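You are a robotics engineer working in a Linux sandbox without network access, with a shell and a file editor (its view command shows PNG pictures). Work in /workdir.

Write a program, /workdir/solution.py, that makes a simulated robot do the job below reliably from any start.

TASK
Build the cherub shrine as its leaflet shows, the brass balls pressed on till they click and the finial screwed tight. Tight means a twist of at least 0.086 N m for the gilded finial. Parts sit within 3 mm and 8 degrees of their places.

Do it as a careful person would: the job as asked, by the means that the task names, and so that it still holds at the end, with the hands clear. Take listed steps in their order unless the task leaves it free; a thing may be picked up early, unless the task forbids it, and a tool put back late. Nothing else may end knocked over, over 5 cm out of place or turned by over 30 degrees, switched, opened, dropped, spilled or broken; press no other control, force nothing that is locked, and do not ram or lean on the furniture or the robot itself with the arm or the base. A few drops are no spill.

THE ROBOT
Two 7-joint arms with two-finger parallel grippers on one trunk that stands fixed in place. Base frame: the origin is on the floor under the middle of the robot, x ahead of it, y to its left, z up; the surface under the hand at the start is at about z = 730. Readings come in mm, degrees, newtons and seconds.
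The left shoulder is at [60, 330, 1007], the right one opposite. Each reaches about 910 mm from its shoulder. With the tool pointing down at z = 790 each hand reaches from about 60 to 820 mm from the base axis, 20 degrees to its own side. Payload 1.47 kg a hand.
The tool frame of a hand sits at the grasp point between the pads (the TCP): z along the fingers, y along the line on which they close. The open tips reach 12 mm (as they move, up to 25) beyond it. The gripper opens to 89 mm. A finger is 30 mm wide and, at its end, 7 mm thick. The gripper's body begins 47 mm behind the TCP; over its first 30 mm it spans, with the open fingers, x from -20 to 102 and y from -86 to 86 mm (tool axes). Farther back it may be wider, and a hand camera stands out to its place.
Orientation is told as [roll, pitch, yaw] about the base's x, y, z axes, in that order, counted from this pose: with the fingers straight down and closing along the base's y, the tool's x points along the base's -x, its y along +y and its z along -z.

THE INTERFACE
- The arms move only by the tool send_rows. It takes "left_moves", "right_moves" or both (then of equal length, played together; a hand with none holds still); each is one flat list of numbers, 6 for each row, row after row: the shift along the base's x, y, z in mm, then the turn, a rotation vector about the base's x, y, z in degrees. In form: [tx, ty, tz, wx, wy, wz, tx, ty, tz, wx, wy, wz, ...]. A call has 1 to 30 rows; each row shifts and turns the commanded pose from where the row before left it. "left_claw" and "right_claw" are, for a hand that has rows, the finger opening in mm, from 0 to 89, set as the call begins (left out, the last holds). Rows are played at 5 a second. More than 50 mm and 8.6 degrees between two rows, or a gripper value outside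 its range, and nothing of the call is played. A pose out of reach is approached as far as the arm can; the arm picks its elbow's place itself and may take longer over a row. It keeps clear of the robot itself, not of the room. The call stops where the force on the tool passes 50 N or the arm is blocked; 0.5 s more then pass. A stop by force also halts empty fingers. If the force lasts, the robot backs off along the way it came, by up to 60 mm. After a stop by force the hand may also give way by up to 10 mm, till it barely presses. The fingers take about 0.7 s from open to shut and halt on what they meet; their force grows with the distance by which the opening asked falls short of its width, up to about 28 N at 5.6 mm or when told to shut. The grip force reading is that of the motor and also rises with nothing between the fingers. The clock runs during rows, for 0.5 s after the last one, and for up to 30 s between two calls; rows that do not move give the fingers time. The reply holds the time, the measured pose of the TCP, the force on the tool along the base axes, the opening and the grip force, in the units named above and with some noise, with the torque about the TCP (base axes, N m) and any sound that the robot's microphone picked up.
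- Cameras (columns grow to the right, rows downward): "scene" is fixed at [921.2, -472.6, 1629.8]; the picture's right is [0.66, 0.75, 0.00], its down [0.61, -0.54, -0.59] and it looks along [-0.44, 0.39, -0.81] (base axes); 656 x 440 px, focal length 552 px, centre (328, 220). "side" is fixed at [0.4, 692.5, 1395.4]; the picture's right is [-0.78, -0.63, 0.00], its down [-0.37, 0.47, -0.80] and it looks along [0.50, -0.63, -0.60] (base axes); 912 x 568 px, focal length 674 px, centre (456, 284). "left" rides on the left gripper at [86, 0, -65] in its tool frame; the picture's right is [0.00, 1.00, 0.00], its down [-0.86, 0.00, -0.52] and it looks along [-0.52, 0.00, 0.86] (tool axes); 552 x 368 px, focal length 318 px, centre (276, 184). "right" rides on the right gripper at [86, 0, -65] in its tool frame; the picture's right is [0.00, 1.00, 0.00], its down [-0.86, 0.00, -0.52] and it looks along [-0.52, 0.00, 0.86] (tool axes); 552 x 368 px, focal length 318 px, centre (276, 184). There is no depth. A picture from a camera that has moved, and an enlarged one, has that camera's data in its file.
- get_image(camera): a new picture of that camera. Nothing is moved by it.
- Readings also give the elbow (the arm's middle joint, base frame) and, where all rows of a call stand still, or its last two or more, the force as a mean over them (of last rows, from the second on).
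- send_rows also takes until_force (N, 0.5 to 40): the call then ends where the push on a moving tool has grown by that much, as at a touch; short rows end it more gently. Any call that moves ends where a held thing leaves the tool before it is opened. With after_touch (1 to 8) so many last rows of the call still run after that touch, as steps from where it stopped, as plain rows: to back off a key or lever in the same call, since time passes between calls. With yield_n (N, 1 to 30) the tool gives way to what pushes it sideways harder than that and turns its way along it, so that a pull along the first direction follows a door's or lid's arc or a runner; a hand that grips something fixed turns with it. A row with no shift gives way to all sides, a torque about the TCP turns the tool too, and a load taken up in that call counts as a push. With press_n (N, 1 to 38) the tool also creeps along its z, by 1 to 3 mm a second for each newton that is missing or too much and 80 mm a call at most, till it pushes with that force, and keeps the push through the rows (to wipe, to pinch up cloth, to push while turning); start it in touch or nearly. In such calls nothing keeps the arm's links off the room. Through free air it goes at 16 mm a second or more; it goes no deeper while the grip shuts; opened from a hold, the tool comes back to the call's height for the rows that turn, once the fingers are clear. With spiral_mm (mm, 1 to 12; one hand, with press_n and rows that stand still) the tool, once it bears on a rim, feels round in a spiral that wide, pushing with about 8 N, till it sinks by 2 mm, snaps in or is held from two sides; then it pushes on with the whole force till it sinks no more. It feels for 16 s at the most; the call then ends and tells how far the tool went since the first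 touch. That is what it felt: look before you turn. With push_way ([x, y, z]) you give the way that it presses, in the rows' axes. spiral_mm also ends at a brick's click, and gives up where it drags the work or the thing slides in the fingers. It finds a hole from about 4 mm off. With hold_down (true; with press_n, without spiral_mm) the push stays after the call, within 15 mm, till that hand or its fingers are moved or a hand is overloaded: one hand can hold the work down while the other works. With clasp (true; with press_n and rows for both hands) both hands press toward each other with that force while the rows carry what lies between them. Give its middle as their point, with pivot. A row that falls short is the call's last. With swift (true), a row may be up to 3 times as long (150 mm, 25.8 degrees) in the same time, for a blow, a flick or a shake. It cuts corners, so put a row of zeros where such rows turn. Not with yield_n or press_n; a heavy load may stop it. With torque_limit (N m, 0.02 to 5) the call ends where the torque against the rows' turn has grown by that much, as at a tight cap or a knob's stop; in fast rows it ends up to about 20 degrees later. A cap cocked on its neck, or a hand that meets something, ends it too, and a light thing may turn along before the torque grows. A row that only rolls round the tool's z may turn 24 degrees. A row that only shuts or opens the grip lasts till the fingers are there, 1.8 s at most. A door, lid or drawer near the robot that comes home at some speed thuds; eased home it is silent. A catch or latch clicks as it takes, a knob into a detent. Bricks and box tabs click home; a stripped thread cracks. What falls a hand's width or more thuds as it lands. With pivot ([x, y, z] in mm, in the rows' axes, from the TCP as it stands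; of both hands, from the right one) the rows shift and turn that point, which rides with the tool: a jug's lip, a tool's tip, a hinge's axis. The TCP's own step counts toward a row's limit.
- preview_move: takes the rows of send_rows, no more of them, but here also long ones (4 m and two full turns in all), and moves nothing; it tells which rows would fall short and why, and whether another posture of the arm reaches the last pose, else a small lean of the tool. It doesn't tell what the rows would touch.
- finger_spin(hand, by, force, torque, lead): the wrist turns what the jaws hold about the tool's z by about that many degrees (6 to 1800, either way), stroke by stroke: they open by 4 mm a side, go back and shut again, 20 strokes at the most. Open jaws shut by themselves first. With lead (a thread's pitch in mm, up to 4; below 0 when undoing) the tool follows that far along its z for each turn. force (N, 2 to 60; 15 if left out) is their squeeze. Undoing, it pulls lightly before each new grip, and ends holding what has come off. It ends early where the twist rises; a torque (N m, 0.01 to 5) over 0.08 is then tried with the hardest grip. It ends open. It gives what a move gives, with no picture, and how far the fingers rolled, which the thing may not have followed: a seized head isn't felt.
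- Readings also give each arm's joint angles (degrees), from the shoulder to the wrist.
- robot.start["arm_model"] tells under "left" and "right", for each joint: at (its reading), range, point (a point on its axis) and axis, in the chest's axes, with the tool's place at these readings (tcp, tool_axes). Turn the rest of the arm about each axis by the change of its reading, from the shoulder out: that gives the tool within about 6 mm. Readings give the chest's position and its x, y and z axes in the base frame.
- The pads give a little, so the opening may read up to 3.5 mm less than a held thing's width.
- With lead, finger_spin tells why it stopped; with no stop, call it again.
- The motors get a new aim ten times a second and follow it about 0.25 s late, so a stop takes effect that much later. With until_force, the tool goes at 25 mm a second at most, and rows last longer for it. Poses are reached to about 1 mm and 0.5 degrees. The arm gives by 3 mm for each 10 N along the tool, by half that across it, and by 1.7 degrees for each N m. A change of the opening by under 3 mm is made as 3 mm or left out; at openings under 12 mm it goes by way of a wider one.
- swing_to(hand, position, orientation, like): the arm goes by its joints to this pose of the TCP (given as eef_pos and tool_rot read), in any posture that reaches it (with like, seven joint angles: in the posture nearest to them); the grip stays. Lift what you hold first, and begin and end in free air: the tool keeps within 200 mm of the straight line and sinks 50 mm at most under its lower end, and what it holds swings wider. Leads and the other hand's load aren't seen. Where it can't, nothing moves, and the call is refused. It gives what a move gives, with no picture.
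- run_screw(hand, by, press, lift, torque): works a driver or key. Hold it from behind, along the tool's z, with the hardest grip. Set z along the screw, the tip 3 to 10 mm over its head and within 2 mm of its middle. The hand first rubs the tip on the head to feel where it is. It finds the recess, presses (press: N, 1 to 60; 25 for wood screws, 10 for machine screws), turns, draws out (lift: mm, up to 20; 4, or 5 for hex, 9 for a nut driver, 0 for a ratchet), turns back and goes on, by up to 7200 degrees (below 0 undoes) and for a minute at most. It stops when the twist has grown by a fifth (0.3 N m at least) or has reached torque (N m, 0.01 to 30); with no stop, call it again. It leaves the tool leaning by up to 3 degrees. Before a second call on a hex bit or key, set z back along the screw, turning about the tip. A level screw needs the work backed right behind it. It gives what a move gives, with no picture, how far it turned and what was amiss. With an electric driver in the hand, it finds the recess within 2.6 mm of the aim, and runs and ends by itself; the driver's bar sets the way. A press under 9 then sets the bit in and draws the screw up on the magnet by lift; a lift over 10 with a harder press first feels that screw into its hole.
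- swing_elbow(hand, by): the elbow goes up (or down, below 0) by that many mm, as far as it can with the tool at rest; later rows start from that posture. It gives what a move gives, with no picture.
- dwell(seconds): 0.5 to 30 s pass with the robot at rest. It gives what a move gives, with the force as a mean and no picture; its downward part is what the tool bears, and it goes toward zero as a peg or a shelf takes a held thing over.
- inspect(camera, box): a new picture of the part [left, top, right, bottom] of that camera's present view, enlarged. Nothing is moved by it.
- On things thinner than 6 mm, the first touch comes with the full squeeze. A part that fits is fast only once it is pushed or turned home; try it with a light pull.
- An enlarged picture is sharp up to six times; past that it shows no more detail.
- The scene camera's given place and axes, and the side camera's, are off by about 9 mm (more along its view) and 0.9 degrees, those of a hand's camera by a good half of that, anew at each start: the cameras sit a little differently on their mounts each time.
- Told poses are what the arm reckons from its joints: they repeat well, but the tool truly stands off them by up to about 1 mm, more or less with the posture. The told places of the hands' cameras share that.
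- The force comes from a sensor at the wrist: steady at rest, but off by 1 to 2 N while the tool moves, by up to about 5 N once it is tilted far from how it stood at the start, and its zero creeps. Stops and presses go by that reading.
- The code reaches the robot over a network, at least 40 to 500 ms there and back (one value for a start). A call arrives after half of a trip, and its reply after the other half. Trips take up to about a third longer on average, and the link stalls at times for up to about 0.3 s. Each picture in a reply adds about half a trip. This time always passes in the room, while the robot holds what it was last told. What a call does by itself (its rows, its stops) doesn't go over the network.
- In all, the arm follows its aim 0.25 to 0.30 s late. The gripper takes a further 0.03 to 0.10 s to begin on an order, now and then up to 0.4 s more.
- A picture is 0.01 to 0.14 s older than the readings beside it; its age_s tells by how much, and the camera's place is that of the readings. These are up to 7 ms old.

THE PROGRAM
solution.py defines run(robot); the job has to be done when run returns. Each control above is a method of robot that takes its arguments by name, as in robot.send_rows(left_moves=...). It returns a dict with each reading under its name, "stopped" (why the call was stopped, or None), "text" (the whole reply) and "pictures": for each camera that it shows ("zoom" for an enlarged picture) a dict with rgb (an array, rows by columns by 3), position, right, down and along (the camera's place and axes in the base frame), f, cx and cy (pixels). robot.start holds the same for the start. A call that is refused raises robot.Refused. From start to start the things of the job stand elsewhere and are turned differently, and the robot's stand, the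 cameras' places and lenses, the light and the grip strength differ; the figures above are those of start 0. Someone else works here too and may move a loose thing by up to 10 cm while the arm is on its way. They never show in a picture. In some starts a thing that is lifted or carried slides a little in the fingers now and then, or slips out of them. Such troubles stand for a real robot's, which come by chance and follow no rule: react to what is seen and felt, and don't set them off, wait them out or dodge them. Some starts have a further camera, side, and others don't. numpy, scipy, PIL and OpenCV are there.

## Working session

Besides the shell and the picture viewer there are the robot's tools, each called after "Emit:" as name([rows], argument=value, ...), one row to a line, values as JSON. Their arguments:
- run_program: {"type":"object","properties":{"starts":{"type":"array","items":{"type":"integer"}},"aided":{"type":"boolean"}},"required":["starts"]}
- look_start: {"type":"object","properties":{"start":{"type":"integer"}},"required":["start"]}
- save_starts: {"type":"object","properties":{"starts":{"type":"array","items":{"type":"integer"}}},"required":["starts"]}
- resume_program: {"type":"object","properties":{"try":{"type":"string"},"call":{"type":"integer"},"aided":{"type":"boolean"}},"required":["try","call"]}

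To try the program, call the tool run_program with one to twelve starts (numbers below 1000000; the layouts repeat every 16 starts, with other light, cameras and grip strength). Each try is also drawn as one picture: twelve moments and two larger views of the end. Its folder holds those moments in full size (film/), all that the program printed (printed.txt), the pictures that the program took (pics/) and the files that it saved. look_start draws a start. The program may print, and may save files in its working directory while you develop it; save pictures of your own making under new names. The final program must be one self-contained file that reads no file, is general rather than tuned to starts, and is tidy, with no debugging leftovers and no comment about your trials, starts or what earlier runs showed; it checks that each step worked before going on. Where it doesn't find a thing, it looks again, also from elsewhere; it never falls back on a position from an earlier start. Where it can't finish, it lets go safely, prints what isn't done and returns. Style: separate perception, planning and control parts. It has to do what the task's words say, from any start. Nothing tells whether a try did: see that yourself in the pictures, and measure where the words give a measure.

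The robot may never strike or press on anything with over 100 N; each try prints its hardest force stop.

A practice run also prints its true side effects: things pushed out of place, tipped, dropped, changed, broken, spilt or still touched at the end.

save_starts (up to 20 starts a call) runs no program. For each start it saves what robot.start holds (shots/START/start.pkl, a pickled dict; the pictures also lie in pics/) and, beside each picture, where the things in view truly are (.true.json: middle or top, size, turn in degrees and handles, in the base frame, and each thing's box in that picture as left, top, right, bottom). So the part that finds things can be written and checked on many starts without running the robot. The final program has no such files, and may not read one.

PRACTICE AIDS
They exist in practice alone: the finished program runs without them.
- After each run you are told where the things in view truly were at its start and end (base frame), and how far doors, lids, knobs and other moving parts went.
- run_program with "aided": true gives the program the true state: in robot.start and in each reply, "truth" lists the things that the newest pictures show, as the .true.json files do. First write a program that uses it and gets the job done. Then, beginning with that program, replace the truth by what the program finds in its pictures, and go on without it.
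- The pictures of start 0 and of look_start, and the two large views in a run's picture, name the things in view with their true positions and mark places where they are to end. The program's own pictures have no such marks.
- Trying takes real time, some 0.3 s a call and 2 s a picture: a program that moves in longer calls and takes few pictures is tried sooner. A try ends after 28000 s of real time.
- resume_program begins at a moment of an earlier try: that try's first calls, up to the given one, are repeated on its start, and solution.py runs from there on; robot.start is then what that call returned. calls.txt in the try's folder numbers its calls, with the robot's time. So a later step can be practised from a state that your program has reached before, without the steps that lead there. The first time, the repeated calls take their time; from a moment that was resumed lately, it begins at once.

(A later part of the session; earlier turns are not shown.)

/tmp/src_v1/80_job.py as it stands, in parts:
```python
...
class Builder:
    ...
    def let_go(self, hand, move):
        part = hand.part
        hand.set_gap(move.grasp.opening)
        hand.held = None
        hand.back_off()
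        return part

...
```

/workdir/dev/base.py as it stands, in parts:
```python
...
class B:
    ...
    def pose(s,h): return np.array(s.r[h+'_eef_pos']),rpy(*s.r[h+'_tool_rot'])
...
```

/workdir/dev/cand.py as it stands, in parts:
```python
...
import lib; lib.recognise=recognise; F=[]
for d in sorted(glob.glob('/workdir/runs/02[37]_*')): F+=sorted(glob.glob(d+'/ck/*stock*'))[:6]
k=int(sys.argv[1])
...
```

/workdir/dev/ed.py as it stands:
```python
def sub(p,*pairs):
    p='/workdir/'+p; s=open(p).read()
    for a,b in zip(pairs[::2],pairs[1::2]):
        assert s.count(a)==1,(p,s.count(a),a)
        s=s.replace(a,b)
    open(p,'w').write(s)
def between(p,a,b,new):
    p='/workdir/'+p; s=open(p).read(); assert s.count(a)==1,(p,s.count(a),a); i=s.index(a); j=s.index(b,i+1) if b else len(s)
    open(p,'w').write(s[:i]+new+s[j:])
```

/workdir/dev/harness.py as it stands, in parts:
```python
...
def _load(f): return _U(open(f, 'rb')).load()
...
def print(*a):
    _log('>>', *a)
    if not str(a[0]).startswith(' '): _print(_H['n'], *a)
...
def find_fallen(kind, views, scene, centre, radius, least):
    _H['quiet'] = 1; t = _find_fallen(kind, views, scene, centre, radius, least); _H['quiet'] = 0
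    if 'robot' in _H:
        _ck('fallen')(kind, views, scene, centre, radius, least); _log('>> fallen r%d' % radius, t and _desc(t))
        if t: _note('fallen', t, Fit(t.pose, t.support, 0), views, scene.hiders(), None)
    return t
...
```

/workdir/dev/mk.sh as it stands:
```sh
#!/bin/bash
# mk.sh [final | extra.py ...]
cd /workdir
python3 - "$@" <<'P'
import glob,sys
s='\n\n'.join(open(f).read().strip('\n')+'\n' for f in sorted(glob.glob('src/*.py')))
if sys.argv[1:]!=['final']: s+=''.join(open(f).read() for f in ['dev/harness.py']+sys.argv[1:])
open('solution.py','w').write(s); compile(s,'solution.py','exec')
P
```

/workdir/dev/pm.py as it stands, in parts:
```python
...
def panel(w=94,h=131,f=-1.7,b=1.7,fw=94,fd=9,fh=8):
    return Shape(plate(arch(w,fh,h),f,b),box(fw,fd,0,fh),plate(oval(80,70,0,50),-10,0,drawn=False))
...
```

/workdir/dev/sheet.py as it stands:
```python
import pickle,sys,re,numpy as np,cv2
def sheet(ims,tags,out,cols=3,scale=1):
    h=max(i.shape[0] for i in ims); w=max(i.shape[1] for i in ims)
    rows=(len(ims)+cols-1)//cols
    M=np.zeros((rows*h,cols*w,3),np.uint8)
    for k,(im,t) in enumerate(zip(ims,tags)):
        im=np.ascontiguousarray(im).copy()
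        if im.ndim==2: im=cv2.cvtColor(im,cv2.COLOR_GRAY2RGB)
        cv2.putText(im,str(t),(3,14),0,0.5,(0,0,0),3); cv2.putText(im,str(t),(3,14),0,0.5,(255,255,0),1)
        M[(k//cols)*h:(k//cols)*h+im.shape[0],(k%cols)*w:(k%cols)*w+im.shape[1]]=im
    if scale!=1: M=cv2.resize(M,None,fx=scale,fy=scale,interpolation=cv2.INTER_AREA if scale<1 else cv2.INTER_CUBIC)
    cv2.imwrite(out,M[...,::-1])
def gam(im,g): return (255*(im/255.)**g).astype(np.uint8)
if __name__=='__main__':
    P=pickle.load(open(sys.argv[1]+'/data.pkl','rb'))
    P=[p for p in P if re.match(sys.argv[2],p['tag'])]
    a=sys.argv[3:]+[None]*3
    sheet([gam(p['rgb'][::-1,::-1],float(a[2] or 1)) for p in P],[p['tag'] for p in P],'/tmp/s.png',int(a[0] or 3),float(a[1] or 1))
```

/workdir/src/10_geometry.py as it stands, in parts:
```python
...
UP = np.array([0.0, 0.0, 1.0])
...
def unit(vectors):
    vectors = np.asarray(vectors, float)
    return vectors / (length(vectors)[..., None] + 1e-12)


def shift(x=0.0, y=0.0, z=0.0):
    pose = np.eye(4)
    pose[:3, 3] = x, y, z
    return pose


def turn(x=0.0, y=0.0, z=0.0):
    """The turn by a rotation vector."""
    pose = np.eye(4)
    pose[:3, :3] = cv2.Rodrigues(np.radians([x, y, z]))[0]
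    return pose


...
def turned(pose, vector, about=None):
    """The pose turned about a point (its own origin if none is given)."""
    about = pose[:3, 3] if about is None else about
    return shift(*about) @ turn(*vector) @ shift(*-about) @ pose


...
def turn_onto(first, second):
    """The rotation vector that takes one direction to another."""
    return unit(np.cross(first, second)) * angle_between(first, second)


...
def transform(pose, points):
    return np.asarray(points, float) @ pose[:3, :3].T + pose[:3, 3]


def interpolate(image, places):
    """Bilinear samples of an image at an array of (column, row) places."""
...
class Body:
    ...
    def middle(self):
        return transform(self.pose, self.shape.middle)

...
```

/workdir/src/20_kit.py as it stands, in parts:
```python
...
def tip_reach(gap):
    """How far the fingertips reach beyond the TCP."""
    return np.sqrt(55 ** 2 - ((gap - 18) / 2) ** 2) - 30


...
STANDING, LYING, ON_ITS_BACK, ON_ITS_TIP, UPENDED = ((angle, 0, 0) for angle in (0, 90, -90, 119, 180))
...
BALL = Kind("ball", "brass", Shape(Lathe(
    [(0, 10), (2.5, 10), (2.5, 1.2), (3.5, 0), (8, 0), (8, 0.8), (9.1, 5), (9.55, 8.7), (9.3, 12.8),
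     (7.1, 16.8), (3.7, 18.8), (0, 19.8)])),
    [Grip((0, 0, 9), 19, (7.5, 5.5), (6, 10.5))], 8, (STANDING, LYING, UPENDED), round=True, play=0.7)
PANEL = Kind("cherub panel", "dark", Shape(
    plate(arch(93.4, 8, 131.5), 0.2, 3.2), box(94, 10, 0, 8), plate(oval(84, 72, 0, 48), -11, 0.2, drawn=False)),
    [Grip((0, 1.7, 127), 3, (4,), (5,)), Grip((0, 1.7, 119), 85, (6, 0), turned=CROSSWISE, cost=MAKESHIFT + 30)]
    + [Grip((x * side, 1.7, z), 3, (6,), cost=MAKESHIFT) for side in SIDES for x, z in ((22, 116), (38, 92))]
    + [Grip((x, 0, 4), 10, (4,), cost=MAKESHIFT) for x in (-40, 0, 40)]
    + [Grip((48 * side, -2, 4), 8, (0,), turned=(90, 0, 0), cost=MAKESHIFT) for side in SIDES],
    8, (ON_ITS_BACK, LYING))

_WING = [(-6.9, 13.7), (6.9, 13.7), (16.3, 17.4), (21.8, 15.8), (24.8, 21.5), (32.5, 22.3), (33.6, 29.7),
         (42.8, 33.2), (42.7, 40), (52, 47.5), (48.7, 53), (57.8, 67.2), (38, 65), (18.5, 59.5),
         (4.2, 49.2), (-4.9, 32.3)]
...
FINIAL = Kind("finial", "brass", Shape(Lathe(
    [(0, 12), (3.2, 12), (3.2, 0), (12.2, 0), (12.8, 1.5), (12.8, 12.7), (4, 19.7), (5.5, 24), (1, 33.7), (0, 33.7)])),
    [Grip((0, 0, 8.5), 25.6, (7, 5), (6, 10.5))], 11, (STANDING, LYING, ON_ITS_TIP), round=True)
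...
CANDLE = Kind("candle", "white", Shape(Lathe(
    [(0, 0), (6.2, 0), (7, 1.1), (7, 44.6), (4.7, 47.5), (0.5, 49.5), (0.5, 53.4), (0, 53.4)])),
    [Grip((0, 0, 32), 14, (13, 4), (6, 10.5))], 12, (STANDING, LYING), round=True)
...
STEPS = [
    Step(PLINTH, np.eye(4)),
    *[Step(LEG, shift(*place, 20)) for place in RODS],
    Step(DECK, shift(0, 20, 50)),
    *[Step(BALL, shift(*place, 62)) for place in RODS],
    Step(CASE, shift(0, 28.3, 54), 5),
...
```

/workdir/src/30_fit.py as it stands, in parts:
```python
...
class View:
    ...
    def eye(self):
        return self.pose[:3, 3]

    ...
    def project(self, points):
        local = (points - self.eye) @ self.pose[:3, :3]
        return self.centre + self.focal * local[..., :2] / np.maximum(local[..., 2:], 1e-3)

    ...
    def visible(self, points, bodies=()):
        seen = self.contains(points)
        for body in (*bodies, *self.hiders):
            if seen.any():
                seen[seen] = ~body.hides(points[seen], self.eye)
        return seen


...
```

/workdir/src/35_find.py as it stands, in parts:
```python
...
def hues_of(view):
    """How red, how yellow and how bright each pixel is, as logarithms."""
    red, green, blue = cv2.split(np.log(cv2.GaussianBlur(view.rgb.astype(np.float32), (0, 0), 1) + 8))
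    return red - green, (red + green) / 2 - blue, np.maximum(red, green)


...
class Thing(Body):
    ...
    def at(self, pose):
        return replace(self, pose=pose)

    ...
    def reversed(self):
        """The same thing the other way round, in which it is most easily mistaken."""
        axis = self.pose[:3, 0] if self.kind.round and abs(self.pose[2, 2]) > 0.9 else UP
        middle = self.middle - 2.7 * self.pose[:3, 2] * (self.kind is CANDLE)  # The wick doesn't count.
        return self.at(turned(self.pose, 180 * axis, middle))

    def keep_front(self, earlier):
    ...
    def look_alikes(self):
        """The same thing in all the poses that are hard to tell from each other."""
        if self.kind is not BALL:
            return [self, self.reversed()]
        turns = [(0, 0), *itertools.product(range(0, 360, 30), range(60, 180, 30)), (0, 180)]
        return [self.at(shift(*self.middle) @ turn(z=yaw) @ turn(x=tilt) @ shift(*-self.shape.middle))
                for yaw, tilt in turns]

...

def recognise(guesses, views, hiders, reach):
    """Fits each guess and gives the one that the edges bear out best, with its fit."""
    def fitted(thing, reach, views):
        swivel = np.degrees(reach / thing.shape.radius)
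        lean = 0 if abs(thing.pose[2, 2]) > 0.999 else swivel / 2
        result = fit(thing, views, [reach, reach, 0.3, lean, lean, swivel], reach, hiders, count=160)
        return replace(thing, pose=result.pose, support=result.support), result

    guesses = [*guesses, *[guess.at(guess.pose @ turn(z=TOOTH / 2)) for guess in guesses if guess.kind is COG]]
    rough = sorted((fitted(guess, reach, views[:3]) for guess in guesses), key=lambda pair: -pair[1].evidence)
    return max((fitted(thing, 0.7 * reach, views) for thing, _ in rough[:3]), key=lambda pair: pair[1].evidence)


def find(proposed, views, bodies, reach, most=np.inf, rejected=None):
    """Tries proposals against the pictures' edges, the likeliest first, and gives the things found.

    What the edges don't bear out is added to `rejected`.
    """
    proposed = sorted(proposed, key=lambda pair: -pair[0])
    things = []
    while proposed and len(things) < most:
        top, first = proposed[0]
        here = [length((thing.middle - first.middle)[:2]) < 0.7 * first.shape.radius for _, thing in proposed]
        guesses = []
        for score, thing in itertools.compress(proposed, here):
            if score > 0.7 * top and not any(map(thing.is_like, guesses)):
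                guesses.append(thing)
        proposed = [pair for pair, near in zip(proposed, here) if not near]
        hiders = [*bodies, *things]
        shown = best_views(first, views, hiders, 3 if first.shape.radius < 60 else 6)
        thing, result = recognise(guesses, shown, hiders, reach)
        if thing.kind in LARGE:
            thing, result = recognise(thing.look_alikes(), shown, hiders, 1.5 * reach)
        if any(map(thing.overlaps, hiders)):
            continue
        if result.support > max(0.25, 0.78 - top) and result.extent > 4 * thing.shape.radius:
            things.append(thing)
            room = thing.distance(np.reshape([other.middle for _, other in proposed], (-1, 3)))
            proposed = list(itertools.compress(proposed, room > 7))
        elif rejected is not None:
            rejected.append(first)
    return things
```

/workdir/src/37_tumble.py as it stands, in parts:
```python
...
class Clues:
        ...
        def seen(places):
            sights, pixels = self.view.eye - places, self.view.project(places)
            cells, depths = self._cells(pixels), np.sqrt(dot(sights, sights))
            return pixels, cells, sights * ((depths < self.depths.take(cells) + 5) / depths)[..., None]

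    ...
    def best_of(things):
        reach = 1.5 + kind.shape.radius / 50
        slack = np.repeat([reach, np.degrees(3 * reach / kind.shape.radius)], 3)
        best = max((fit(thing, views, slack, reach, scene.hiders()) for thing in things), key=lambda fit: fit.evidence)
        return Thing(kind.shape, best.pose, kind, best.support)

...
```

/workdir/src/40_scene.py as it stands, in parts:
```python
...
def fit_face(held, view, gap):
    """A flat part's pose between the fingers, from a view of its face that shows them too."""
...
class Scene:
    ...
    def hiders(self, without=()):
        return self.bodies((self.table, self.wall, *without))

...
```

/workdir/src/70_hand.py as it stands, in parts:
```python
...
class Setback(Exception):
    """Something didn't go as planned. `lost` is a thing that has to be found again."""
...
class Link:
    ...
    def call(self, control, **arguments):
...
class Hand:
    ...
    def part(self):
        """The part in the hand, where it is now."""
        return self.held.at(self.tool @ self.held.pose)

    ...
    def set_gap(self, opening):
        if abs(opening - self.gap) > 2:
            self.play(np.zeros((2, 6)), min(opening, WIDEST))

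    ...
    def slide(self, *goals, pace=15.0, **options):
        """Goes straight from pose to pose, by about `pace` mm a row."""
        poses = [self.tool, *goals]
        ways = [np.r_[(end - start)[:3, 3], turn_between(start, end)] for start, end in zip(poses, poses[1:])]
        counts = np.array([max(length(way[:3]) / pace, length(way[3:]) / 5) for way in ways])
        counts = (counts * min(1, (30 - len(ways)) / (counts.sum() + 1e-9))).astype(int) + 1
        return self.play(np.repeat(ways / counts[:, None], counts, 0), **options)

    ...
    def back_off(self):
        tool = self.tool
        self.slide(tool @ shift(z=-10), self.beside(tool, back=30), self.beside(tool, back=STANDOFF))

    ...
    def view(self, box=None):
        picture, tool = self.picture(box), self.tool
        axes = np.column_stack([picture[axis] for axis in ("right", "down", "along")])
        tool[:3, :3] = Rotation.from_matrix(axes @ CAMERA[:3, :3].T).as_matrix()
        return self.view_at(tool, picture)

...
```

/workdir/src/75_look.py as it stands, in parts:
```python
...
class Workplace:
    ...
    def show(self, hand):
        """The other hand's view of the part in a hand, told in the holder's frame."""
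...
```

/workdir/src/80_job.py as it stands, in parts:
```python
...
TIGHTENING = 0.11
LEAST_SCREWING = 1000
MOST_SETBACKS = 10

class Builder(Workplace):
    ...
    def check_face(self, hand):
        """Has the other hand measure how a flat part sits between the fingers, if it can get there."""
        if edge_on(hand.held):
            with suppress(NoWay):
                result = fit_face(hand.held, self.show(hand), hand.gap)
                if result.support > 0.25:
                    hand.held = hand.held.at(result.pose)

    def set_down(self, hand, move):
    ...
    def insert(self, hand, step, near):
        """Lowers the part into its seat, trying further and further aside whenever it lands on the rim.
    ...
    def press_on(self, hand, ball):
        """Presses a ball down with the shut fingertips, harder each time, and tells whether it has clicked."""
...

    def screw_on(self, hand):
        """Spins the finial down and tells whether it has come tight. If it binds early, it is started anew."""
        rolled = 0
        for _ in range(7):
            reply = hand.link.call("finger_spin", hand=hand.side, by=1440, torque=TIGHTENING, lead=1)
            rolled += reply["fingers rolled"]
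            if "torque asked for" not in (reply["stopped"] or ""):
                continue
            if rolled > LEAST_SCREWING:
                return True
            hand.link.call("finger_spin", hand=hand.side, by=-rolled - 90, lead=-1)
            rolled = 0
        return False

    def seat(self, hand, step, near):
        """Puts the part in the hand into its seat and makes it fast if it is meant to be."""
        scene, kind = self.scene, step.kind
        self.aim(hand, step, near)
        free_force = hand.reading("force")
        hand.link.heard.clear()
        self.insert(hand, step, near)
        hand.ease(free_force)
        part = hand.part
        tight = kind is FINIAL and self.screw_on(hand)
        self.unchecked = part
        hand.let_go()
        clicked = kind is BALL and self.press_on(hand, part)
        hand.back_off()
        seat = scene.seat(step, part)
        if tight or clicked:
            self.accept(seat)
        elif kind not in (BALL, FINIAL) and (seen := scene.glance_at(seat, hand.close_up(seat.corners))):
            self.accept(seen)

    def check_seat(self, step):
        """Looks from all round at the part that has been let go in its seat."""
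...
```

View /tmp/s.png

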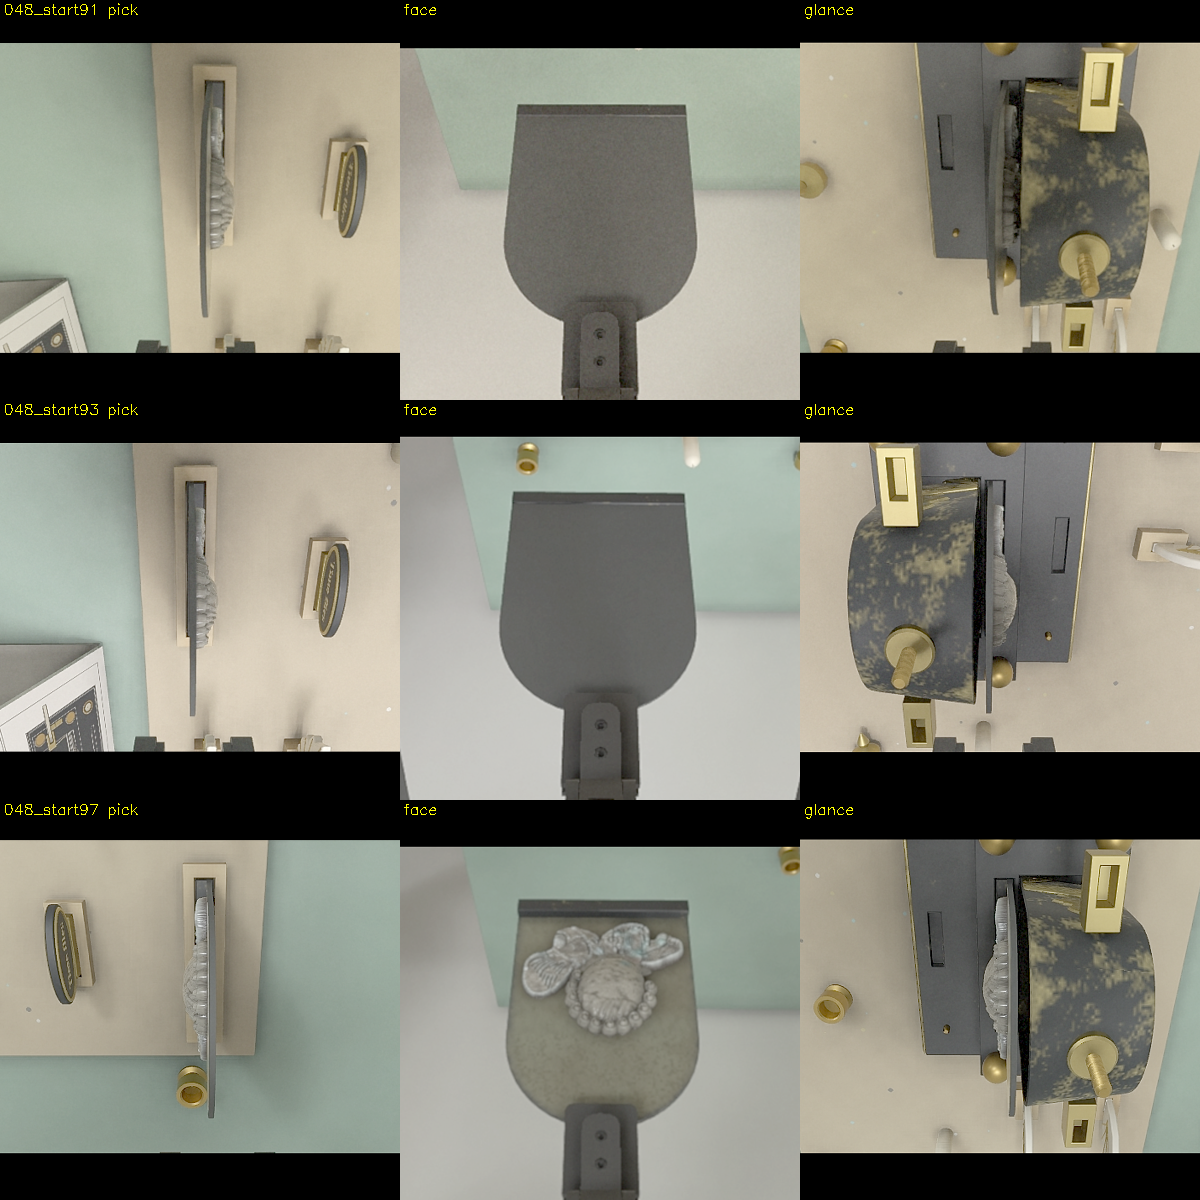

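```bash
cd /workdir
cat src/30_fit.py | sed -n 1,60p; cat src/37_tumble.py; cat dev/rs.sh
```

```text
# ---------------------------------------------------------------------------
# Perception: fitting a shape's edges to pictures
# ---------------------------------------------------------------------------

OPPONENT = np.array([[0.33, 0.34, 0.33], [0.7, -0.7, 0.0], [0.4, 0.4, -0.8]], np.float32)


class View:
    """A picture with its camera.

    `doubt` is how far the camera may stand off its pose, and `cast` is the hue in which
    it shows the board.
    """

    def __init__(self, picture, pose, hiders=(), doubt=0.3, cast=(0, 0)):
        self.pose, self.hiders, self.doubt, self.cast = pose, list(hiders), doubt, cast
        self.focal = picture["f"]
        self.centre = np.array([picture["cx"], picture["cy"]]) - 0.5
        self.rgb = np.ascontiguousarray(picture["rgb"])

    @property
    def eye(self):
        return self.pose[:3, 3]

    def from_tool(self, mount, hiders=()):
        """The same picture, told in the frame of the tool that carries the camera."""
        view = copy.copy(self)
        view.pose, view.hiders, view.doubt = mount, list(hiders), 0
        return view

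    def project(self, points):
        local = (points - self.eye) @ self.pose[:3, :3]
        return self.centre + self.focal * local[..., :2] / np.maximum(local[..., 2:], 1e-3)

    def contains(self, points, border=3):
        pixels = self.project(points)
        return ((pixels > border) & (pixels < np.array(self.rgb.shape[1::-1]) - 1 - border)).all(-1)

    def pixel_size(self, point):
        return max((point - self.eye) @ self.pose[:3, 2], 60) / self.focal

    def on_level(self, pixels, z):
        """Where the rays through pixels meet a level plane."""
        rays = (pixels - self.centre) / self.focal @ self.pose[:3, :2].T + self.pose[:3, 2]
        return self.eye + rays * (z - self.eye[2]) / np.minimum(rays[..., 2:], -1e-3)

    def visible(self, points, bodies=()):
        seen = self.contains(points)
        for body in (*bodies, *self.hiders):
            if seen.any():
                seen[seen] = ~body.hides(points[seen], self.eye)
        return seen


@lru_cache(maxsize=12)
def slopes_of(view, blur):
    """A view's colour gradients at one scale, and the gradient that counts as a faint edge."""
    smooth = cv2.GaussianBlur(cv2.transform(view.rgb.astype(np.float32), OPPONENT), (0, 0), blur)
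    across, down = (cv2.Sobel(smooth, -1, *order, scale=blur / 3) for order in ((1, 0), (0, 1)))
    grain = np.percentile(length(across[::7, ::7]), 35)
# ---------------------------------------------------------------------------
# Perception: finding a part that has fallen and may lean on anything
# ---------------------------------------------------------------------------

DIRECTIONS = 8


@lru_cache(maxsize=None)
def samples_of(shape, count=70):
    """Points on a shape's surface and on its sharp edges, both told from its middle; then the
    surface's normals, the edges' directions and the normals of each edge's two faces."""
    points = np.random.default_rng(0).uniform(shape.low - 1, shape.high + 1, (20000, 3))
    points = points[abs(shape.distance(points) - 0.6) < 0.4]
    chosen = [points[0]]
    while len(chosen) < count:
        chosen.append(points[length(points[:, None] - chosen).min(1).argmax()])
    slopes = [shape.distance(chosen + step) - shape.distance(chosen - step) for step in 0.2 * np.eye(3)]
    edges = shape.edges[shape.sharp]
    run = np.r_[0, np.cumsum(length(edges[:, 1] - edges[:, 0]))]
    share, index = np.modf(np.interp((np.arange(count) + 0.5) * run[-1] / count, run, range(len(run))))
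    starts, ends, first, second = edges[index.astype(int)].transpose(1, 0, 2)
    return np.array([chosen - shape.middle, starts + share[:, None] * (ends - starts) - shape.middle,
                     unit(np.transpose(slopes)), unit(ends - starts), first, second], np.float32)


class Space:
    """The distance to the known bodies, on a grid over the table round a point."""

    CELL = 4.0

    def __init__(self, bodies, centre, radius):
        self.centre, self.low = centre, np.r_[centre[:2] - radius, TABLE_HEIGHT - 4 * self.CELL]
        size = (np.array([2 * radius, 2 * radius, 200]) / self.CELL).astype(int)
        self.grid = self.low + self.CELL * np.moveaxis(np.indices(size), 0, -1)
        self.room = np.reshape([distance_to(bodies, slab.reshape(-1, 3)) for slab in self.grid], size)

    def distance(self, points):
        cells = np.moveaxis((points - self.low) / self.CELL + 0.5, -1, 0).astype(int)
        return self.room.take(np.ravel_multi_index(cells, self.room.shape, mode="clip"))


class Clues:
    """What a view shows of a kind's colour and of edges, less what the scene's bodies account for."""

    def __init__(self, kind, view, scene, space):
        self.view, self.size, self.pixel = view, view.rgb.shape[:2], view.pixel_size(space.centre)
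        self.depths = self._depths(space)
        self.colour, self.edges = self._sharp = self._colour(kind, scene), self._edges(scene)

    def _cells(self, pixels):
        columns, rows = np.moveaxis(pixels + 0.5, -1, 0).astype(int)
        return np.ravel_multi_index((rows, columns), self.size, mode="clip")

    def _depths(self, space):
        """How far each pixel sees."""
        skin = space.grid[abs(space.room + space.CELL / 2) <= space.CELL / 2]
        depths = np.full(self.size, 1e4, np.float32)
        np.minimum.at(depths.ravel(), self._cells(self.view.project(skin)), length(skin - self.view.eye))
        depths = ndimage.minimum_filter(depths, int(1.3 * space.CELL / self.pixel) + 1)
        depths[Carving.cover(self.view, []) > 0] = depths[[0, -1]] = depths[:, [0, -1]] = 0
        return depths

    def _colour(self, kind, scene):
        """From 1 where a pixel speaks for the part to -1 where it shows the bare bench."""
        pixels = np.indices(self.size)[::-1].reshape(2, -1).T

        def over(body):
            return body.distance(self.view.on_level(pixels, body.bounds[1][2] - 1), 0).reshape(self.size) == 0

        def behind(bodies):
            return Carving.cover(self.view, bodies) > 0

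        def has(colour):
            return colours_of(self.view) >> COLOURS.index(colour) & 1 > 0

        others = scene.hiders([scene.board])
        alike = [body for body in others if body is not scene.stands
                 and (body.kind.colour in (kind.colour, "print", "gilded") or kind.colour == "gilded")]
        cases = [np.where(over(scene.board), has("board"), has("table")), behind(alike) | ~over(scene.table),
                 has(kind.colour), behind(others)]
        return np.select(cases, [-1, 0, 1, -0.3], 0.6 * (kind in FLAT)).astype(np.float32)

    def _edges(self, scene):
        """For each direction, how clearly each pixel has an unknown edge."""
        unknown = np.ones(self.size, bool)
        for body in scene.bodies([scene.wall]):
            trace = Trace(body, self.view, scene.hiders([body]), int(6 * body.shape.radius))
            unknown.ravel()[self._cells(self.view.project(transform(body.pose, trace.points)))] = False
        unknown = ndimage.distance_transform_edt(unknown) > 1 + 1.5 / self.pixel
        across, down, faint = slopes_of(self.view, 1.0)
        powers = np.float32([length(across * np.sin(angle) - down * np.cos(angle)) ** 2
                             for angle in np.arange(DIRECTIONS) * np.pi / DIRECTIONS])
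        return unknown * np.maximum(powers - 4 * np.roll(powers, DIRECTIONS // 2, 0), 0) / (powers + faint ** 2)

    def blur(self, spread):
        """Lets the clues count from so far off."""
        def blurred(image, times):
            return cv2.GaussianBlur(image, (0, 0), times * spread / self.pixel)

        self.colour = blurred(self._sharp[0], 0.5)
        self.edges = np.array([blurred(edges, 1) - blurred(edges, 3) for edges in self._sharp[1]])
        self.edges *= np.hypot(spread / self.pixel, 1.5)

    def colour_at(self, points):
        return self.colour.take(self._cells(self.view.project(points)))

    def rate(self, points, marks, normals, ways, first, second):
        """How well each of many poses of a part is borne out, given its samples at each."""
        def dot(one, other):
            return np.einsum("...i,...i", one, other)

        def seen(places):
            sights, pixels = self.view.eye - places, self.view.project(places)
            cells, depths = self._cells(pixels), np.sqrt(dot(sights, sights))
            return pixels, cells, sights * ((depths < self.depths.take(cells) + 5) / depths)[..., None]

        _, cells, sights = seen(points)
        colour = 3 * np.maximum(dot(normals, sights), 0) * self.colour.take(cells)
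        pixels, cells, sights = seen(marks)
        angles = np.angle((self.view.project(marks + ways) - pixels) @ (1, 1j))
        cells += np.rint(angles * DIRECTIONS / np.pi).astype(int) % DIRECTIONS * self.depths.size
        edges = (np.maximum(dot(first, sights), dot(second, sights)) > 0) * self.edges.take(cells)
        return (colour + edges).mean(1)


def tumbled(kind, views, scene, centre, radius, count=4000):
    """Poses in which a part that touches the scene would account for the views, with scores, the best first.

    Many random poses are each improved by small random steps, and ever fewer of them are kept.
    """
    shape, random = kind.shape, np.random.default_rng(0)
    space = Space(scene.bodies(), centre, radius + shape.radius)
    clues = [Clues(kind, view, scene, space) for view in views]

    def rated(turns, places):
        samples = samples_of(shape)[:, None] @ turns.transpose(0, 2, 1)
        samples[:2] += places[:, None]
        gaps = space.distance(samples[:2]).min((0, 2))
        misfit = np.maximum(np.maximum(gaps, -2 * gaps) - 4, 0)
        return np.mean([clue.rate(*samples) for clue in clues], 0) - 0.03 * misfit

    places = space.grid[(space.room > 1) & (space.room < 4 + 0.7 * shape.radius)]
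    places = places[length((places - centre)[:, :2]) < radius]
    odds = np.exp(4 * np.mean([clue.colour_at(places) for clue in clues], 0, float))
    turns, places = Rotation.random(count, random).as_matrix(), random.choice(places, count, p=odds / odds.sum())
    for stage, spread in enumerate(np.geomspace(1 + shape.radius / 12, 1.2, 4)):
        for clue in clues:
            clue.blur(spread)
        scores = rated(turns, places)
        for _ in range(10 * 2 ** stage):
            spins, steps = spread * random.normal(size=(2, len(places), 3)) * random.exponential(size=(2, len(places), 1))
            tried = Rotation.from_rotvec(2.5 * spins / shape.radius).as_matrix() @ turns
            rivals = rated(tried, places + steps)
            better = rivals > scores
            turns[better], places[better], scores[better] = tried[better], (places + steps)[better], rivals[better]
        best = np.argsort(-scores)[:len(scores) // 4]
        turns, places, scores = turns[best], places[best], scores[best]
    poses = np.tile(np.eye(4), (len(places), 1, 1))
    poses[:, :3, :3], poses[:, :3, 3] = turns, places - turns @ shape.middle
    return [(score, Thing(shape, pose, kind)) for score, pose in zip(scores, poses)]


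def find_fallen(kind, views, scene, centre, radius, least):
    """A part in whatever pose within a radius of a point; None if no pose scores the `least`."""
    def best_of(things):
        reach = 1.5 + kind.shape.radius / 50
        slack = np.repeat([reach, np.degrees(3 * reach / kind.shape.radius)], 3)
        best = max((fit(thing, views, slack, reach, scene.hiders()) for thing in things), key=lambda fit: fit.evidence)
        return Thing(kind.shape, best.pose, kind, best.support)

    proposed, guesses = tumbled(kind, views, scene, centre, radius) if views else [], []
    for score, thing in proposed:
        if score > max(0.5 * proposed[0][0], least) and not any(map(thing.is_like, guesses)):
            guesses.append(thing)
    if not guesses:
        return None
    thing = best_of(guesses[:6])
    heart = kind.shape.middle + samples_of(kind.shape)[0].mean(0)
    flips = [0 * UP, *180 * np.eye(3), *[share * TOOTH * UP for share in (0.25, 0.5, 0.75) if kind is COG]]
    for _ in range(2):
        thing = best_of([thing.at(thing.pose @ turned(np.eye(4), flip, heart)) for flip in flips])
    return scene.at_rest(thing)
#!/bin/bash
# rs.sh RUN CKPREFIX [last step count]
cd /workdir; f=$(ls /workdir/runs/$1/ck/$2* | head -1)
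cat > dev/x1.py <<P

def _resume(robot):
    b = _load('$f')[0]; b.vain_hunts = 0; b.studied = set(); b.strayed = getattr(b, "strayed", set()); b.setbacks = 0
    $4
    class Done(Exception): pass
    accept = Builder.accept
    def stop(s, part):
        accept(s, part)
        if len(s.scene.shrine) >= ${3:-99}: raise Done
    Builder.accept = stop
    try: b.build()
    except Done: pass
    b.finish(); print(len(b.scene.shrine), b.faults)
P
dev/mk.sh dev/x1.py; echo $f
```

```bash
cd /workdir/dev; cat > /tmp/x.py <<'E'
from lib import *
def mottle(panel, view, hiders=()):
    spots = transform(panel.pose, [(x, 1.7, z) for x in range(-30, 31, 4) for z in range(24, 104, 4)])
    spots = spots[view.visible(spots, hiders)]
    if len(spots)<100: return np.nan
    b = interpolate(hues_of(view)[2], view.project(spots))
    return np.subtract(*np.percentile(b, (90, 10)))
def cosf(p,v): return -unit(v.eye-p.middle)@p.pose[:3,1]
for r in sorted(glob.glob('/workdir/runs/04[5678]_start*')):
    out=[];seen=set()
    for f in sorted(glob.glob(r+'/fits/*genexpr*panel*.pkl')):
        n=os.path.basename(f)[:4]
        if n in seen: continue
        seen.add(n)
        try: a=ld(f)
        except Exception as e: continue
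        p=a[0].at(a[-1].pose)
        for v in a[1]: out.append('%s%+.1f:%.2f'%('F' if len(a[1])==1 else 's',cosf(p,v),mottle(p,v,a[4])))
    print(r[-11:],' '.join(out))
E
python3 - < /tmp/x.py
```

```text
045_start68 s+0.1:0.36 s+0.0:0.26 s+0.6:0.47
046_start19 
046_start23 
046_start26 
046_start27 
046_start28 
046_start29 
046_start30 
046_start31 
047_start74 
047_start75 s+0.0:0.22 s+0.5:0.55 s+0.0:0.41
047_start76 
047_start77 
047_start78 
047_start79 
047_start80 
047_start81 
047_start82 
047_start83 s+0.0:0.22 s+0.5:0.56 s-0.0:0.41
047_start84 
047_start85 
048_start86 F-0.8:0.05
048_start87 F-0.8:0.06
048_start88 F+0.8:0.44 F+0.8:0.45
048_start89 F+0.8:0.46
048_start90 F-0.8:0.06
048_start91 F+0.8:0.12 s-0.0:0.34 s+0.5:0.07 s-0.0:0.37
048_start92 F+0.8:0.49
048_start93 F-0.8:0.09
048_start94 F-0.8:0.08
048_start95 F-0.8:0.07
048_start96 F-0.8:0.06 s+0.1:0.29 s+0.1:0.43 s+0.2:0.54
048_start97 F+0.8:0.46
```

```bash
cd /workdir/dev; ls ../runs/047_start74/fits | grep panel | grep pkl; cat > /tmp/x.py <<'E'
from lib import *
def mottle(panel, view, hiders=()):
    spots = transform(panel.pose, [(x, 1.7, z) for x in range(-30, 31, 4) for z in range(24, 104, 4)])
    spots = spots[view.visible(spots, hiders)]
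    if len(spots)<100: return np.nan
    b = interpolate(hues_of(view)[2], view.project(spots))
    return np.subtract(*np.percentile(b, (90, 10)))
def cosf(p,v): return -unit(v.eye-p.middle)@p.pose[:3,1]
for r in sorted(glob.glob('/workdir/runs/04[25678]_start*')):
    out=[];seen=set()
    for f in sorted(glob.glob(r+'/fits/*panel*.pkl')):
        n=os.path.basename(f)[:4]
        if n in seen or not any(k in f for k in ('face','listcomp','genexpr')): continue
        seen.add(n)
        try: a=ld(f)
        except Exception as e: continue
        if len(a[1])>1: continue
        p=a[0].at(a[-1].pose)
        for v in a[1]: out.append('%s%+.1f:%.2f'%('F' if len(a[1])==1 else 's',cosf(p,v),mottle(p,v,a[4])))
    if out: print(r[-11:],' '.join(out), end=' | ')
print()
for r in sorted(glob.glob('/workdir/runs/048_start*')):
    fs=sorted(glob.glob(r+'/ck/*stock*')); sc,views,c,rad=ld(fs[0])
    b=ld(sorted(glob.glob(r+'/ck/*_do*'))[2])[0]
    p=[t for t in b.scene.loose if t.kind is PANEL][0]
    print(r[-11:],' '.join('%+.2f:%.2f'%(cosf(p,v),m) for v in views for m in [mottle(p,v,b.scene.hiders([p]))] if np.isfinite(m)))
E
python3 - < /tmp/x.py
```

```text
0402_116_pick_panel.pkl
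0412_117_fit_face_panel.pkl
0412_118_fit_face_panel.pkl
0412_119_fit_face_panel.pkl
0412_120_fit_face_panel.pkl
0412_121_fit_face_panel.pkl
0417_124_fit_held_panel.pkl
0417_125_fit_held_panel.pkl
0417_126_fit_held_panel.pkl
0417_127_fit_held_panel.pkl
0422_130_fit_held_panel.pkl
0427_132_glance_at_panel.pkl
045_start68 F+0.1:0.57 F+1.0:0.53 | 047_start74 F-0.8:0.06 | 047_start75 F+0.8:0.42 | 047_start76 F+0.8:0.49 | 047_start77 F-0.8:0.07 F-0.8:0.07 F-0.8:0.19 | 047_start78 F-0.8:0.06 | 047_start79 F-0.8:0.05 | 047_start80 F-0.8:0.06 | 047_start81 F+0.8:0.48 | 047_start82 F-0.8:0.07 | 047_start83 F+0.8:0.48 F+0.8:0.56 | 047_start84 F+0.8:0.52 | 047_start85 F+0.8:0.52 | 048_start86 F-0.8:0.05 | 048_start87 F-0.8:0.06 | 048_start88 F+0.8:0.44 F+0.8:0.45 | 048_start89 F+0.8:0.46 | 048_start90 F-0.8:0.06 | 048_start91 F+0.8:0.12 | 048_start92 F+0.8:0.49 | 048_start93 F-0.8:0.09 | 048_start94 F-0.8:0.08 | 048_start95 F-0.8:0.07 | 048_start96 F-0.8:0.06 | 048_start97 F+0.8:0.46 | 
048_start86 +0.05:0.32 +0.28:0.45 +0.28:0.51 +0.47:0.56 +0.47:0.62 +0.54:0.49
048_start87 +0.05:0.32 +0.05:0.42 +0.45:0.58 +0.53:0.56
048_start88 +0.05:0.45 +0.05:0.56 +0.57:0.59 +0.53:0.57
048_start89 +0.04:0.28 +0.04:0.53 +0.56:0.61 +0.51:0.63
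048_start90 +0.05:0.39 +0.06:0.54 +0.06:0.47 +0.47:0.60 +0.54:0.62
048_start91 -0.08:0.41 -0.09:0.68 -0.60:0.65 -0.56:0.67
048_start92 +0.03:0.33 +0.04:0.45 +0.04:0.44 +0.57:0.58 +0.53:0.64
048_start93 +0.04:0.39 +0.04:0.43 +0.57:0.64 +0.52:0.69
048_start94 +0.04:0.33 +0.05:0.50 +0.05:0.47 +0.58:0.60 +0.53:0.64
048_start95 +0.04:0.41 +0.05:0.48 +0.05:0.37 +0.45:0.54
048_start96 +0.04:0.35 +0.05:0.47 +0.05:0.37 +0.44:0.56 +0.52:0.60
048_start97 +0.05:0.35 +0.04:0.41 +0.58:0.57 +0.54:0.57
```

```bash
cd /workdir/dev; cat > /tmp/x.py <<'E'
from lib import *
def mottle(panel, view, hiders=()):
    spots = transform(panel.pose, [(x, 1.7, z) for z in range(24, 88, 4) for x in range(-30, 31, 6)])
    spots = spots[view.visible(spots, hiders)]
    if len(spots)<120: return np.nan
    b = interpolate(hues_of(view)[2], view.project(spots))
    return np.percentile(abs(np.diff(b)), 75)
def cosf(p,v): return -unit(v.eye-p.middle)@p.pose[:3,1]
for r in sorted(glob.glob('/workdir/runs/04[25678]_start*')):
    out=[];seen=set()
    for f in sorted(glob.glob(r+'/fits/*panel*.pkl')):
        n=os.path.basename(f)[:4]
        if n in seen or not any(k in f for k in ('face','listcomp','genexpr')): continue
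        seen.add(n)
        try: a=ld(f)
        except Exception as e: continue
        p=a[0].at(a[-1].pose)
        for v in a[1]:
            if abs(cosf(p,v))>.4: out.append('%s%+.1f:%.3f'%('F' if len(a[1])==1 else 's',cosf(p,v),mottle(p,v,a[4])))
    for f in sorted(glob.glob(r+'/ck/*fallen*.pkl')):
        n=os.path.basename(f)[:4]
        g=glob.glob(r+f'/fits/{n}_*fallen_panel.png')
        if not g: continue
        try: a=ld(f)
        except Exception as e: continue
        if a[0] is not PANEL or a[4]>20: continue
        p=find_fallen(*a)
        if p: out+=['f%+.1f:%.3f'%(cosf(p,v),mottle(p,v,a[2].hiders())) for v in a[1] if abs(cosf(p,v))>.4]
    if out: print(r[-11:],' '.join(out), end=' | ',flush=True)
print()
for r in sorted(glob.glob('/workdir/runs/048_start*')):
    fs=sorted(glob.glob(r+'/ck/*stock*')); sc,views,c,rad=ld(fs[0])
    b=ld(sorted(glob.glob(r+'/ck/*_do*'))[2])[0]
    p=[t for t in b.scene.loose if t.kind is PANEL][0]
    print(r[-11:],' '.join('%+.2f:%.3f'%(cosf(p,v),m) for v in views for m in [mottle(p,v,b.scene.hiders([p]))] if np.isfinite(m) and abs(cosf(p,v))>.4), end=' | ')
E
python3 - < /tmp/x.py
```

```text
045_start68 F+1.0:0.288 s+0.6:0.206 f+0.8:0.235 f+0.7:0.311 f+0.8:0.292 | 047_start74 F-0.8:0.029 | 047_start75 F+0.8:0.234 s+0.5:0.234 | 047_start76 F+0.8:0.289 | 047_start77 F-0.8:0.027 F-0.8:0.028 F-0.8:0.037 f-0.7:0.016 f+0.5:0.245 f-0.7:0.022 f+0.5:0.276 | 047_start78 F-0.8:0.019 | 047_start79 F-0.8:0.024 | 047_start80 F-0.8:0.024 | 047_start81 F+0.8:0.278 | 047_start82 F-0.8:0.036 | 047_start83 F+0.8:0.288 F+0.8:0.329 s+0.5:0.259 f+0.8:0.239 f+1.0:0.292 f+0.6:0.253 f+0.8:0.234 f+0.9:0.319 f+0.6:0.265 f+0.9:0.281 f+0.8:0.323 f+0.5:0.222 | 047_start84 F+0.8:0.304 | 047_start85 F+0.8:0.296 | 048_start86 F-0.8:0.013 | 048_start87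 F-0.8:0.024 | 048_start88 F+0.8:0.248 F+0.8:0.245 f-0.7:0.023 f+0.5:0.301 f+1.0:0.325 f+0.7:0.235 f+0.7:0.328 | 048_start89 F+0.8:0.244 | 048_start90 F-0.8:0.021 | 048_start91 F+0.8:0.039 s+0.5:0.033 | 048_start92 F+0.8:0.287 | 048_start93 F-0.8:0.022 | 048_start94 F-0.8:0.045 | 048_start95 F-0.8:0.028 | 048_start96 F-0.8:0.032 | 048_start97 F+0.8:0.272 | 
048_start86 +0.47:0.264 | 048_start87 +0.45:0.321 | 048_start88 +0.57:0.325 | 048_start89 +0.56:0.324 | 048_start90 +0.47:0.342 +0.54:0.357 | 048_start91 -0.60:0.384 | 048_start92 +0.57:0.310 +0.53:0.330 | 048_start93 +0.57:0.359 +0.52:0.384 | 048_start94 +0.58:0.360 | 048_start95 +0.45:0.293 | 048_start96 +0.44:0.305 +0.52:0.327 | 048_start97 +0.58:0.363 +0.54:0.313 | 
```

```bash
cd /workdir; cat > /tmp/e.py <<'E'
import sys; sys.path.insert(0,'/workdir/dev')
from ed import *
sub('src/35_find.py','''def recognise(guesses, views, hiders, reach):
''','''def rightly_facing(guesses, views, hiders):
    """Leaves out the guesses at the panel that take its mottled front for its plain back, or the reverse."""
    def agreement(panel, view):
        spots = transform(panel.pose, RELIEF)
        spots, side = spots[view.visible(spots, hiders)], unit(panel.middle - view.eye) @ panel.pose[:3, 1]
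        if abs(side) < 0.4 or len(spots) < 0.7 * len(RELIEF):
            return 0
        brightness = interpolate(hues_of(view)[2], view.project(spots))
        return np.sign(side * (np.percentile(abs(np.diff(brightness)), 75) - 0.1))

    return [guess for guess in guesses
            if guess.kind is not PANEL or sum(agreement(guess, view) for view in views) >= 0] or guesses


def recognise(guesses, views, hiders, reach):
''',
'''            thing, result = recognise(thing.look_alikes(), shown, hiders, 1.5 * reach)
''','''            thing, result = recognise(rightly_facing(thing.look_alikes(), shown, hiders), shown, hiders, 1.5 * reach)
''',
'''        middle = self.middle - 2.7 * self.pose[:3, 2] * (self.kind is CANDLE)  # The wick doesn't count.
        return self.at(turned(self.pose, 180 * axis, middle))
''','''        aside = {CANDLE: (0, 0, -2.7), PANEL: (0, 4.7, 0)}.get(self.kind, 0)  # The wick and the relief don't count.
        return self.at(turned(self.pose, 180 * axis, transform(self.pose, self.shape.middle + aside)))
''')
sub('src/20_kit.py','''    8, (ON_ITS_BACK, LYING))

''','''    8, (ON_ITS_BACK, LYING))
RELIEF = [(x, 1.7, z) for z in range(24, 88, 4) for x in range(-30, 31, 6)]

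''')
sub('src/37_tumble.py','''        thing = best_of([thing.at(thing.pose @ turned(np.eye(4), flip, heart)) for flip in flips])
''','''        guesses = [thing.at(thing.pose @ turned(np.eye(4), flip, heart)) for flip in flips]
        thing = best_of(rightly_facing(guesses, views, scene.hiders()))
''')
sub('src/80_job.py','''                result = fit_face(hand.held, self.show(hand), hand.gap)
                if result.support > 0.25:
                    hand.held = hand.held.at(result.pose)
''','''                view = self.show(hand)
                result = fit_face(hand.held, view, hand.gap)
                held = hand.held.at(result.pose) if result.support > 0.25 else hand.held
                hand.held = rightly_facing([held, held.at(held.pose @ shift(y=3.4) @ turn(z=180))], [view], ())[0]
                if hand.held is not held:
                    raise Setback(f"the {held.kind.name} faces the other way")
''',
'''        tight = kind is FINIAL and self.screw_on(hand)
        self.unchecked = part
        hand.let_go()
        clicked = kind is BALL and self.press_on(hand, part)
        hand.back_off()
        seat = scene.seat(step, part)
''','''        self.unchecked, seat = part, scene.seat(step, part)
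        hand.let_go()
        tight = kind is FINIAL and self.screw_on(hand, np.r_[part.middle[:2], seat.pose[2, 3]])
        clicked = kind is BALL and self.press_on(hand, part)
        hand.back_off()
''',
'''LEAST_SCREWING = 1000
''','''THREAD_TURNS = 6  # Of 1 mm each.
''')
between('src/80_job.py','    def screw_on(self, hand):','    def seat(self, hand, step, near):','''    def screw_on(self, hand, shoulder):
        """Spins the finial down onto its shoulder and tells whether it has come tight.

        The fingers creep upward as they work, so they are set straight round it time and again.
        If it binds early, it is started anew.
        """
        turns = 0
        for _ in range(12):
            tool = turned(hand.tool, turn_onto(hand.tool[:3, 2], -UP))
            tool[:3, 3] = shoulder + (tip_reach(hand.grasp.width) + max(THREAD_TURNS - turns, 0)) * UP
            hand.set_gap(max(hand.gap, hand.grasp.opening))
            hand.slide(tool, pace=3, until_force=6)
            reply = hand.link.call("finger_spin", hand=hand.side, by=800, torque=TIGHTENING, lead=1)
            turns += reply["fingers rolled"] / 360
            if "torque asked for" in (reply["stopped"] or ""):
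                if turns > THREAD_TURNS / 2:
                    return True
                hand.link.call("finger_spin", hand=hand.side, by=-360 * turns - 90, lead=-1)
                turns = 0
        return False

''')
E
python3 /tmp/e.py; grep -n "def seat" -A24 src/80_job.py; cat dev/ed.py
cat > dev/x1.py <<'P'

def _resume(robot):
    b, hand = _load('/workdir/runs/048_start92/ck/0587_screw_on.pkl')
    step = STEPS[15]; part = hand.part; seat = b.scene.seat(step, part)
    hand.let_go()
    print('tight', b.screw_on(hand, np.r_[part.middle[:2], seat.pose[2, 3]]))
    hand.back_off(); b.unchecked = part; b.check_seat(step)
P
dev/mk.sh dev/x1.py
```

```text
228:    def seat(self, hand, step, near):
229-        """Puts the part in the hand into its seat and makes it fast if it is meant to be."""
230-        scene, kind = self.scene, step.kind
231-        self.aim(hand, step, near)
232-        free_force = hand.reading("force")
233-        hand.link.heard.clear()
234-        self.insert(hand, step, near)
235-        hand.ease(free_force)
236-        part = hand.part
237-        self.unchecked, seat = part, scene.seat(step, part)
238-        hand.let_go()
239-        tight = kind is FINIAL and self.screw_on(hand, np.r_[part.middle[:2], seat.pose[2, 3]])
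240-        clicked = kind is BALL and self.press_on(hand, part)
241-        hand.back_off()
242-        if tight or clicked:
243-            self.accept(seat)
244-        elif kind not in (BALL, FINIAL) and (seen := scene.glance_at(seat, hand.close_up(seat.corners))):
245-            self.accept(seen)
246-
247-    def check_seat(self, step):
248-        """Looks from all round at the part that has been let go in its seat."""
249-        scene, kind, seat = self.scene, step.kind, self.scene.seat(step)
250-        views = self.look_round(seat.middle, 190 + 1.5 * seat.shape.radius)
251-        for host in sorted({0, step.host}):
252-            scene.follow_host(host, views, (1, 4))
def sub(p,*pairs):
    p='/workdir/'+p; s=open(p).read()
    for a,b in zip(pairs[::2],pairs[1::2]):
        assert s.count(a)==1,(p,s.count(a),a)
        s=s.replace(a,b)
    open(p,'w').write(s)
def between(p,a,b,new):
    p='/workdir/'+p; s=open(p).read(); assert s.count(a)==1,(p,s.count(a),a); i=s.index(a); j=s.index(b,i+1) if b else len(s)
    open(p,'w').write(s[:i]+new+s[j:])
```

Emit:
resume_program(try="048_start92", call=587)

```text
start 92: the program ran to its end; ended at 1063 s after 20 calls; force stops 0; side effects: none; picture: runs/049_start92/film.png
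truly, at the start (base frame, mm): black plinth middle [448.0, 87.0, 777.0], turned -5.0 degrees; turned leg middle [349.0, 365.0, 757.0], turned -173.0 degrees; turned leg middle [327.0, 278.0, 757.0], turned 174.0 degrees; turned leg middle [288.0, 210.0, 740.0], turned -86.0 degrees; turned leg middle [409.0, 303.0, 757.0], turned -117.0 degrees; black deck middle [480.0, 325.0, 757.0], turned -90.0 degrees; gilded timer case middle [657.0, 385.0, 816.0], turned 145.0 degrees; cherub panel middle [617.0, -200.0, 807.0], turned -90.0 degrees; resin wing middle [610.0, -72.0, 775.0], turned -90.0 degrees; candle cup middle [377.0, -168.0, 753.0], turned -142.0 degrees; little candle middle [606.0, -300.0, 737.0], turned 180.0 degrees; resin wing middle [540.0, -72.0, 775.0], turned -90.0 degrees; candle cup middle [551.0, -313.0, 742.0], turned -176.0 degrees; little candle middle [607.0, -9.0, 766.0], turned -117.0 degrees; halo cog middle [603.0, 265.0, 748.0], turned -78.0 degrees; oval medallion middle [540.0, -190.0, 764.0], turned -90.0 degrees
truly, at the end (base frame, mm): black plinth middle [447.0, 88.0, 777.0], turned -5.0 degrees; turned leg middle [376.0, 84.0, 777.0], turned 171.0 degrees; turned leg middle [381.0, 143.0, 777.0], turned -140.0 degrees; turned leg middle [516.0, 72.0, 777.0], turned -138.0 degrees; turned leg middle [521.0, 133.0, 777.0], turned -87.0 degrees; black deck middle [449.0, 108.0, 807.0], turned -4.0 degrees; gilded timer case middle [450.0, 116.0, 870.0], turned -4.0 degrees; cherub panel middle [447.0, 79.0, 861.0], turned -4.0 degrees; resin wing middle [364.0, 125.0, 913.0], turned 176.0 degrees; candle cup middle [377.0, -168.0, 753.0], turned -142.0 degrees; little candle middle [606.0, -300.0, 737.0], turned 180.0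 degrees; resin wing middle [536.0, 114.0, 913.0], turned -4.0 degrees; candle cup middle [551.0, -313.0, 742.0], turned -176.0 degrees; little candle middle [607.0, -9.0, 766.0], turned -117.0 degrees; halo cog middle [450.0, 116.0, 927.0], turned 73.0 degrees; oval medallion middle [540.0, -190.0, 764.0], turned -90.0 degrees
7 tight True
calls 20 robot s 1062.6 real 386 cpu 3
```

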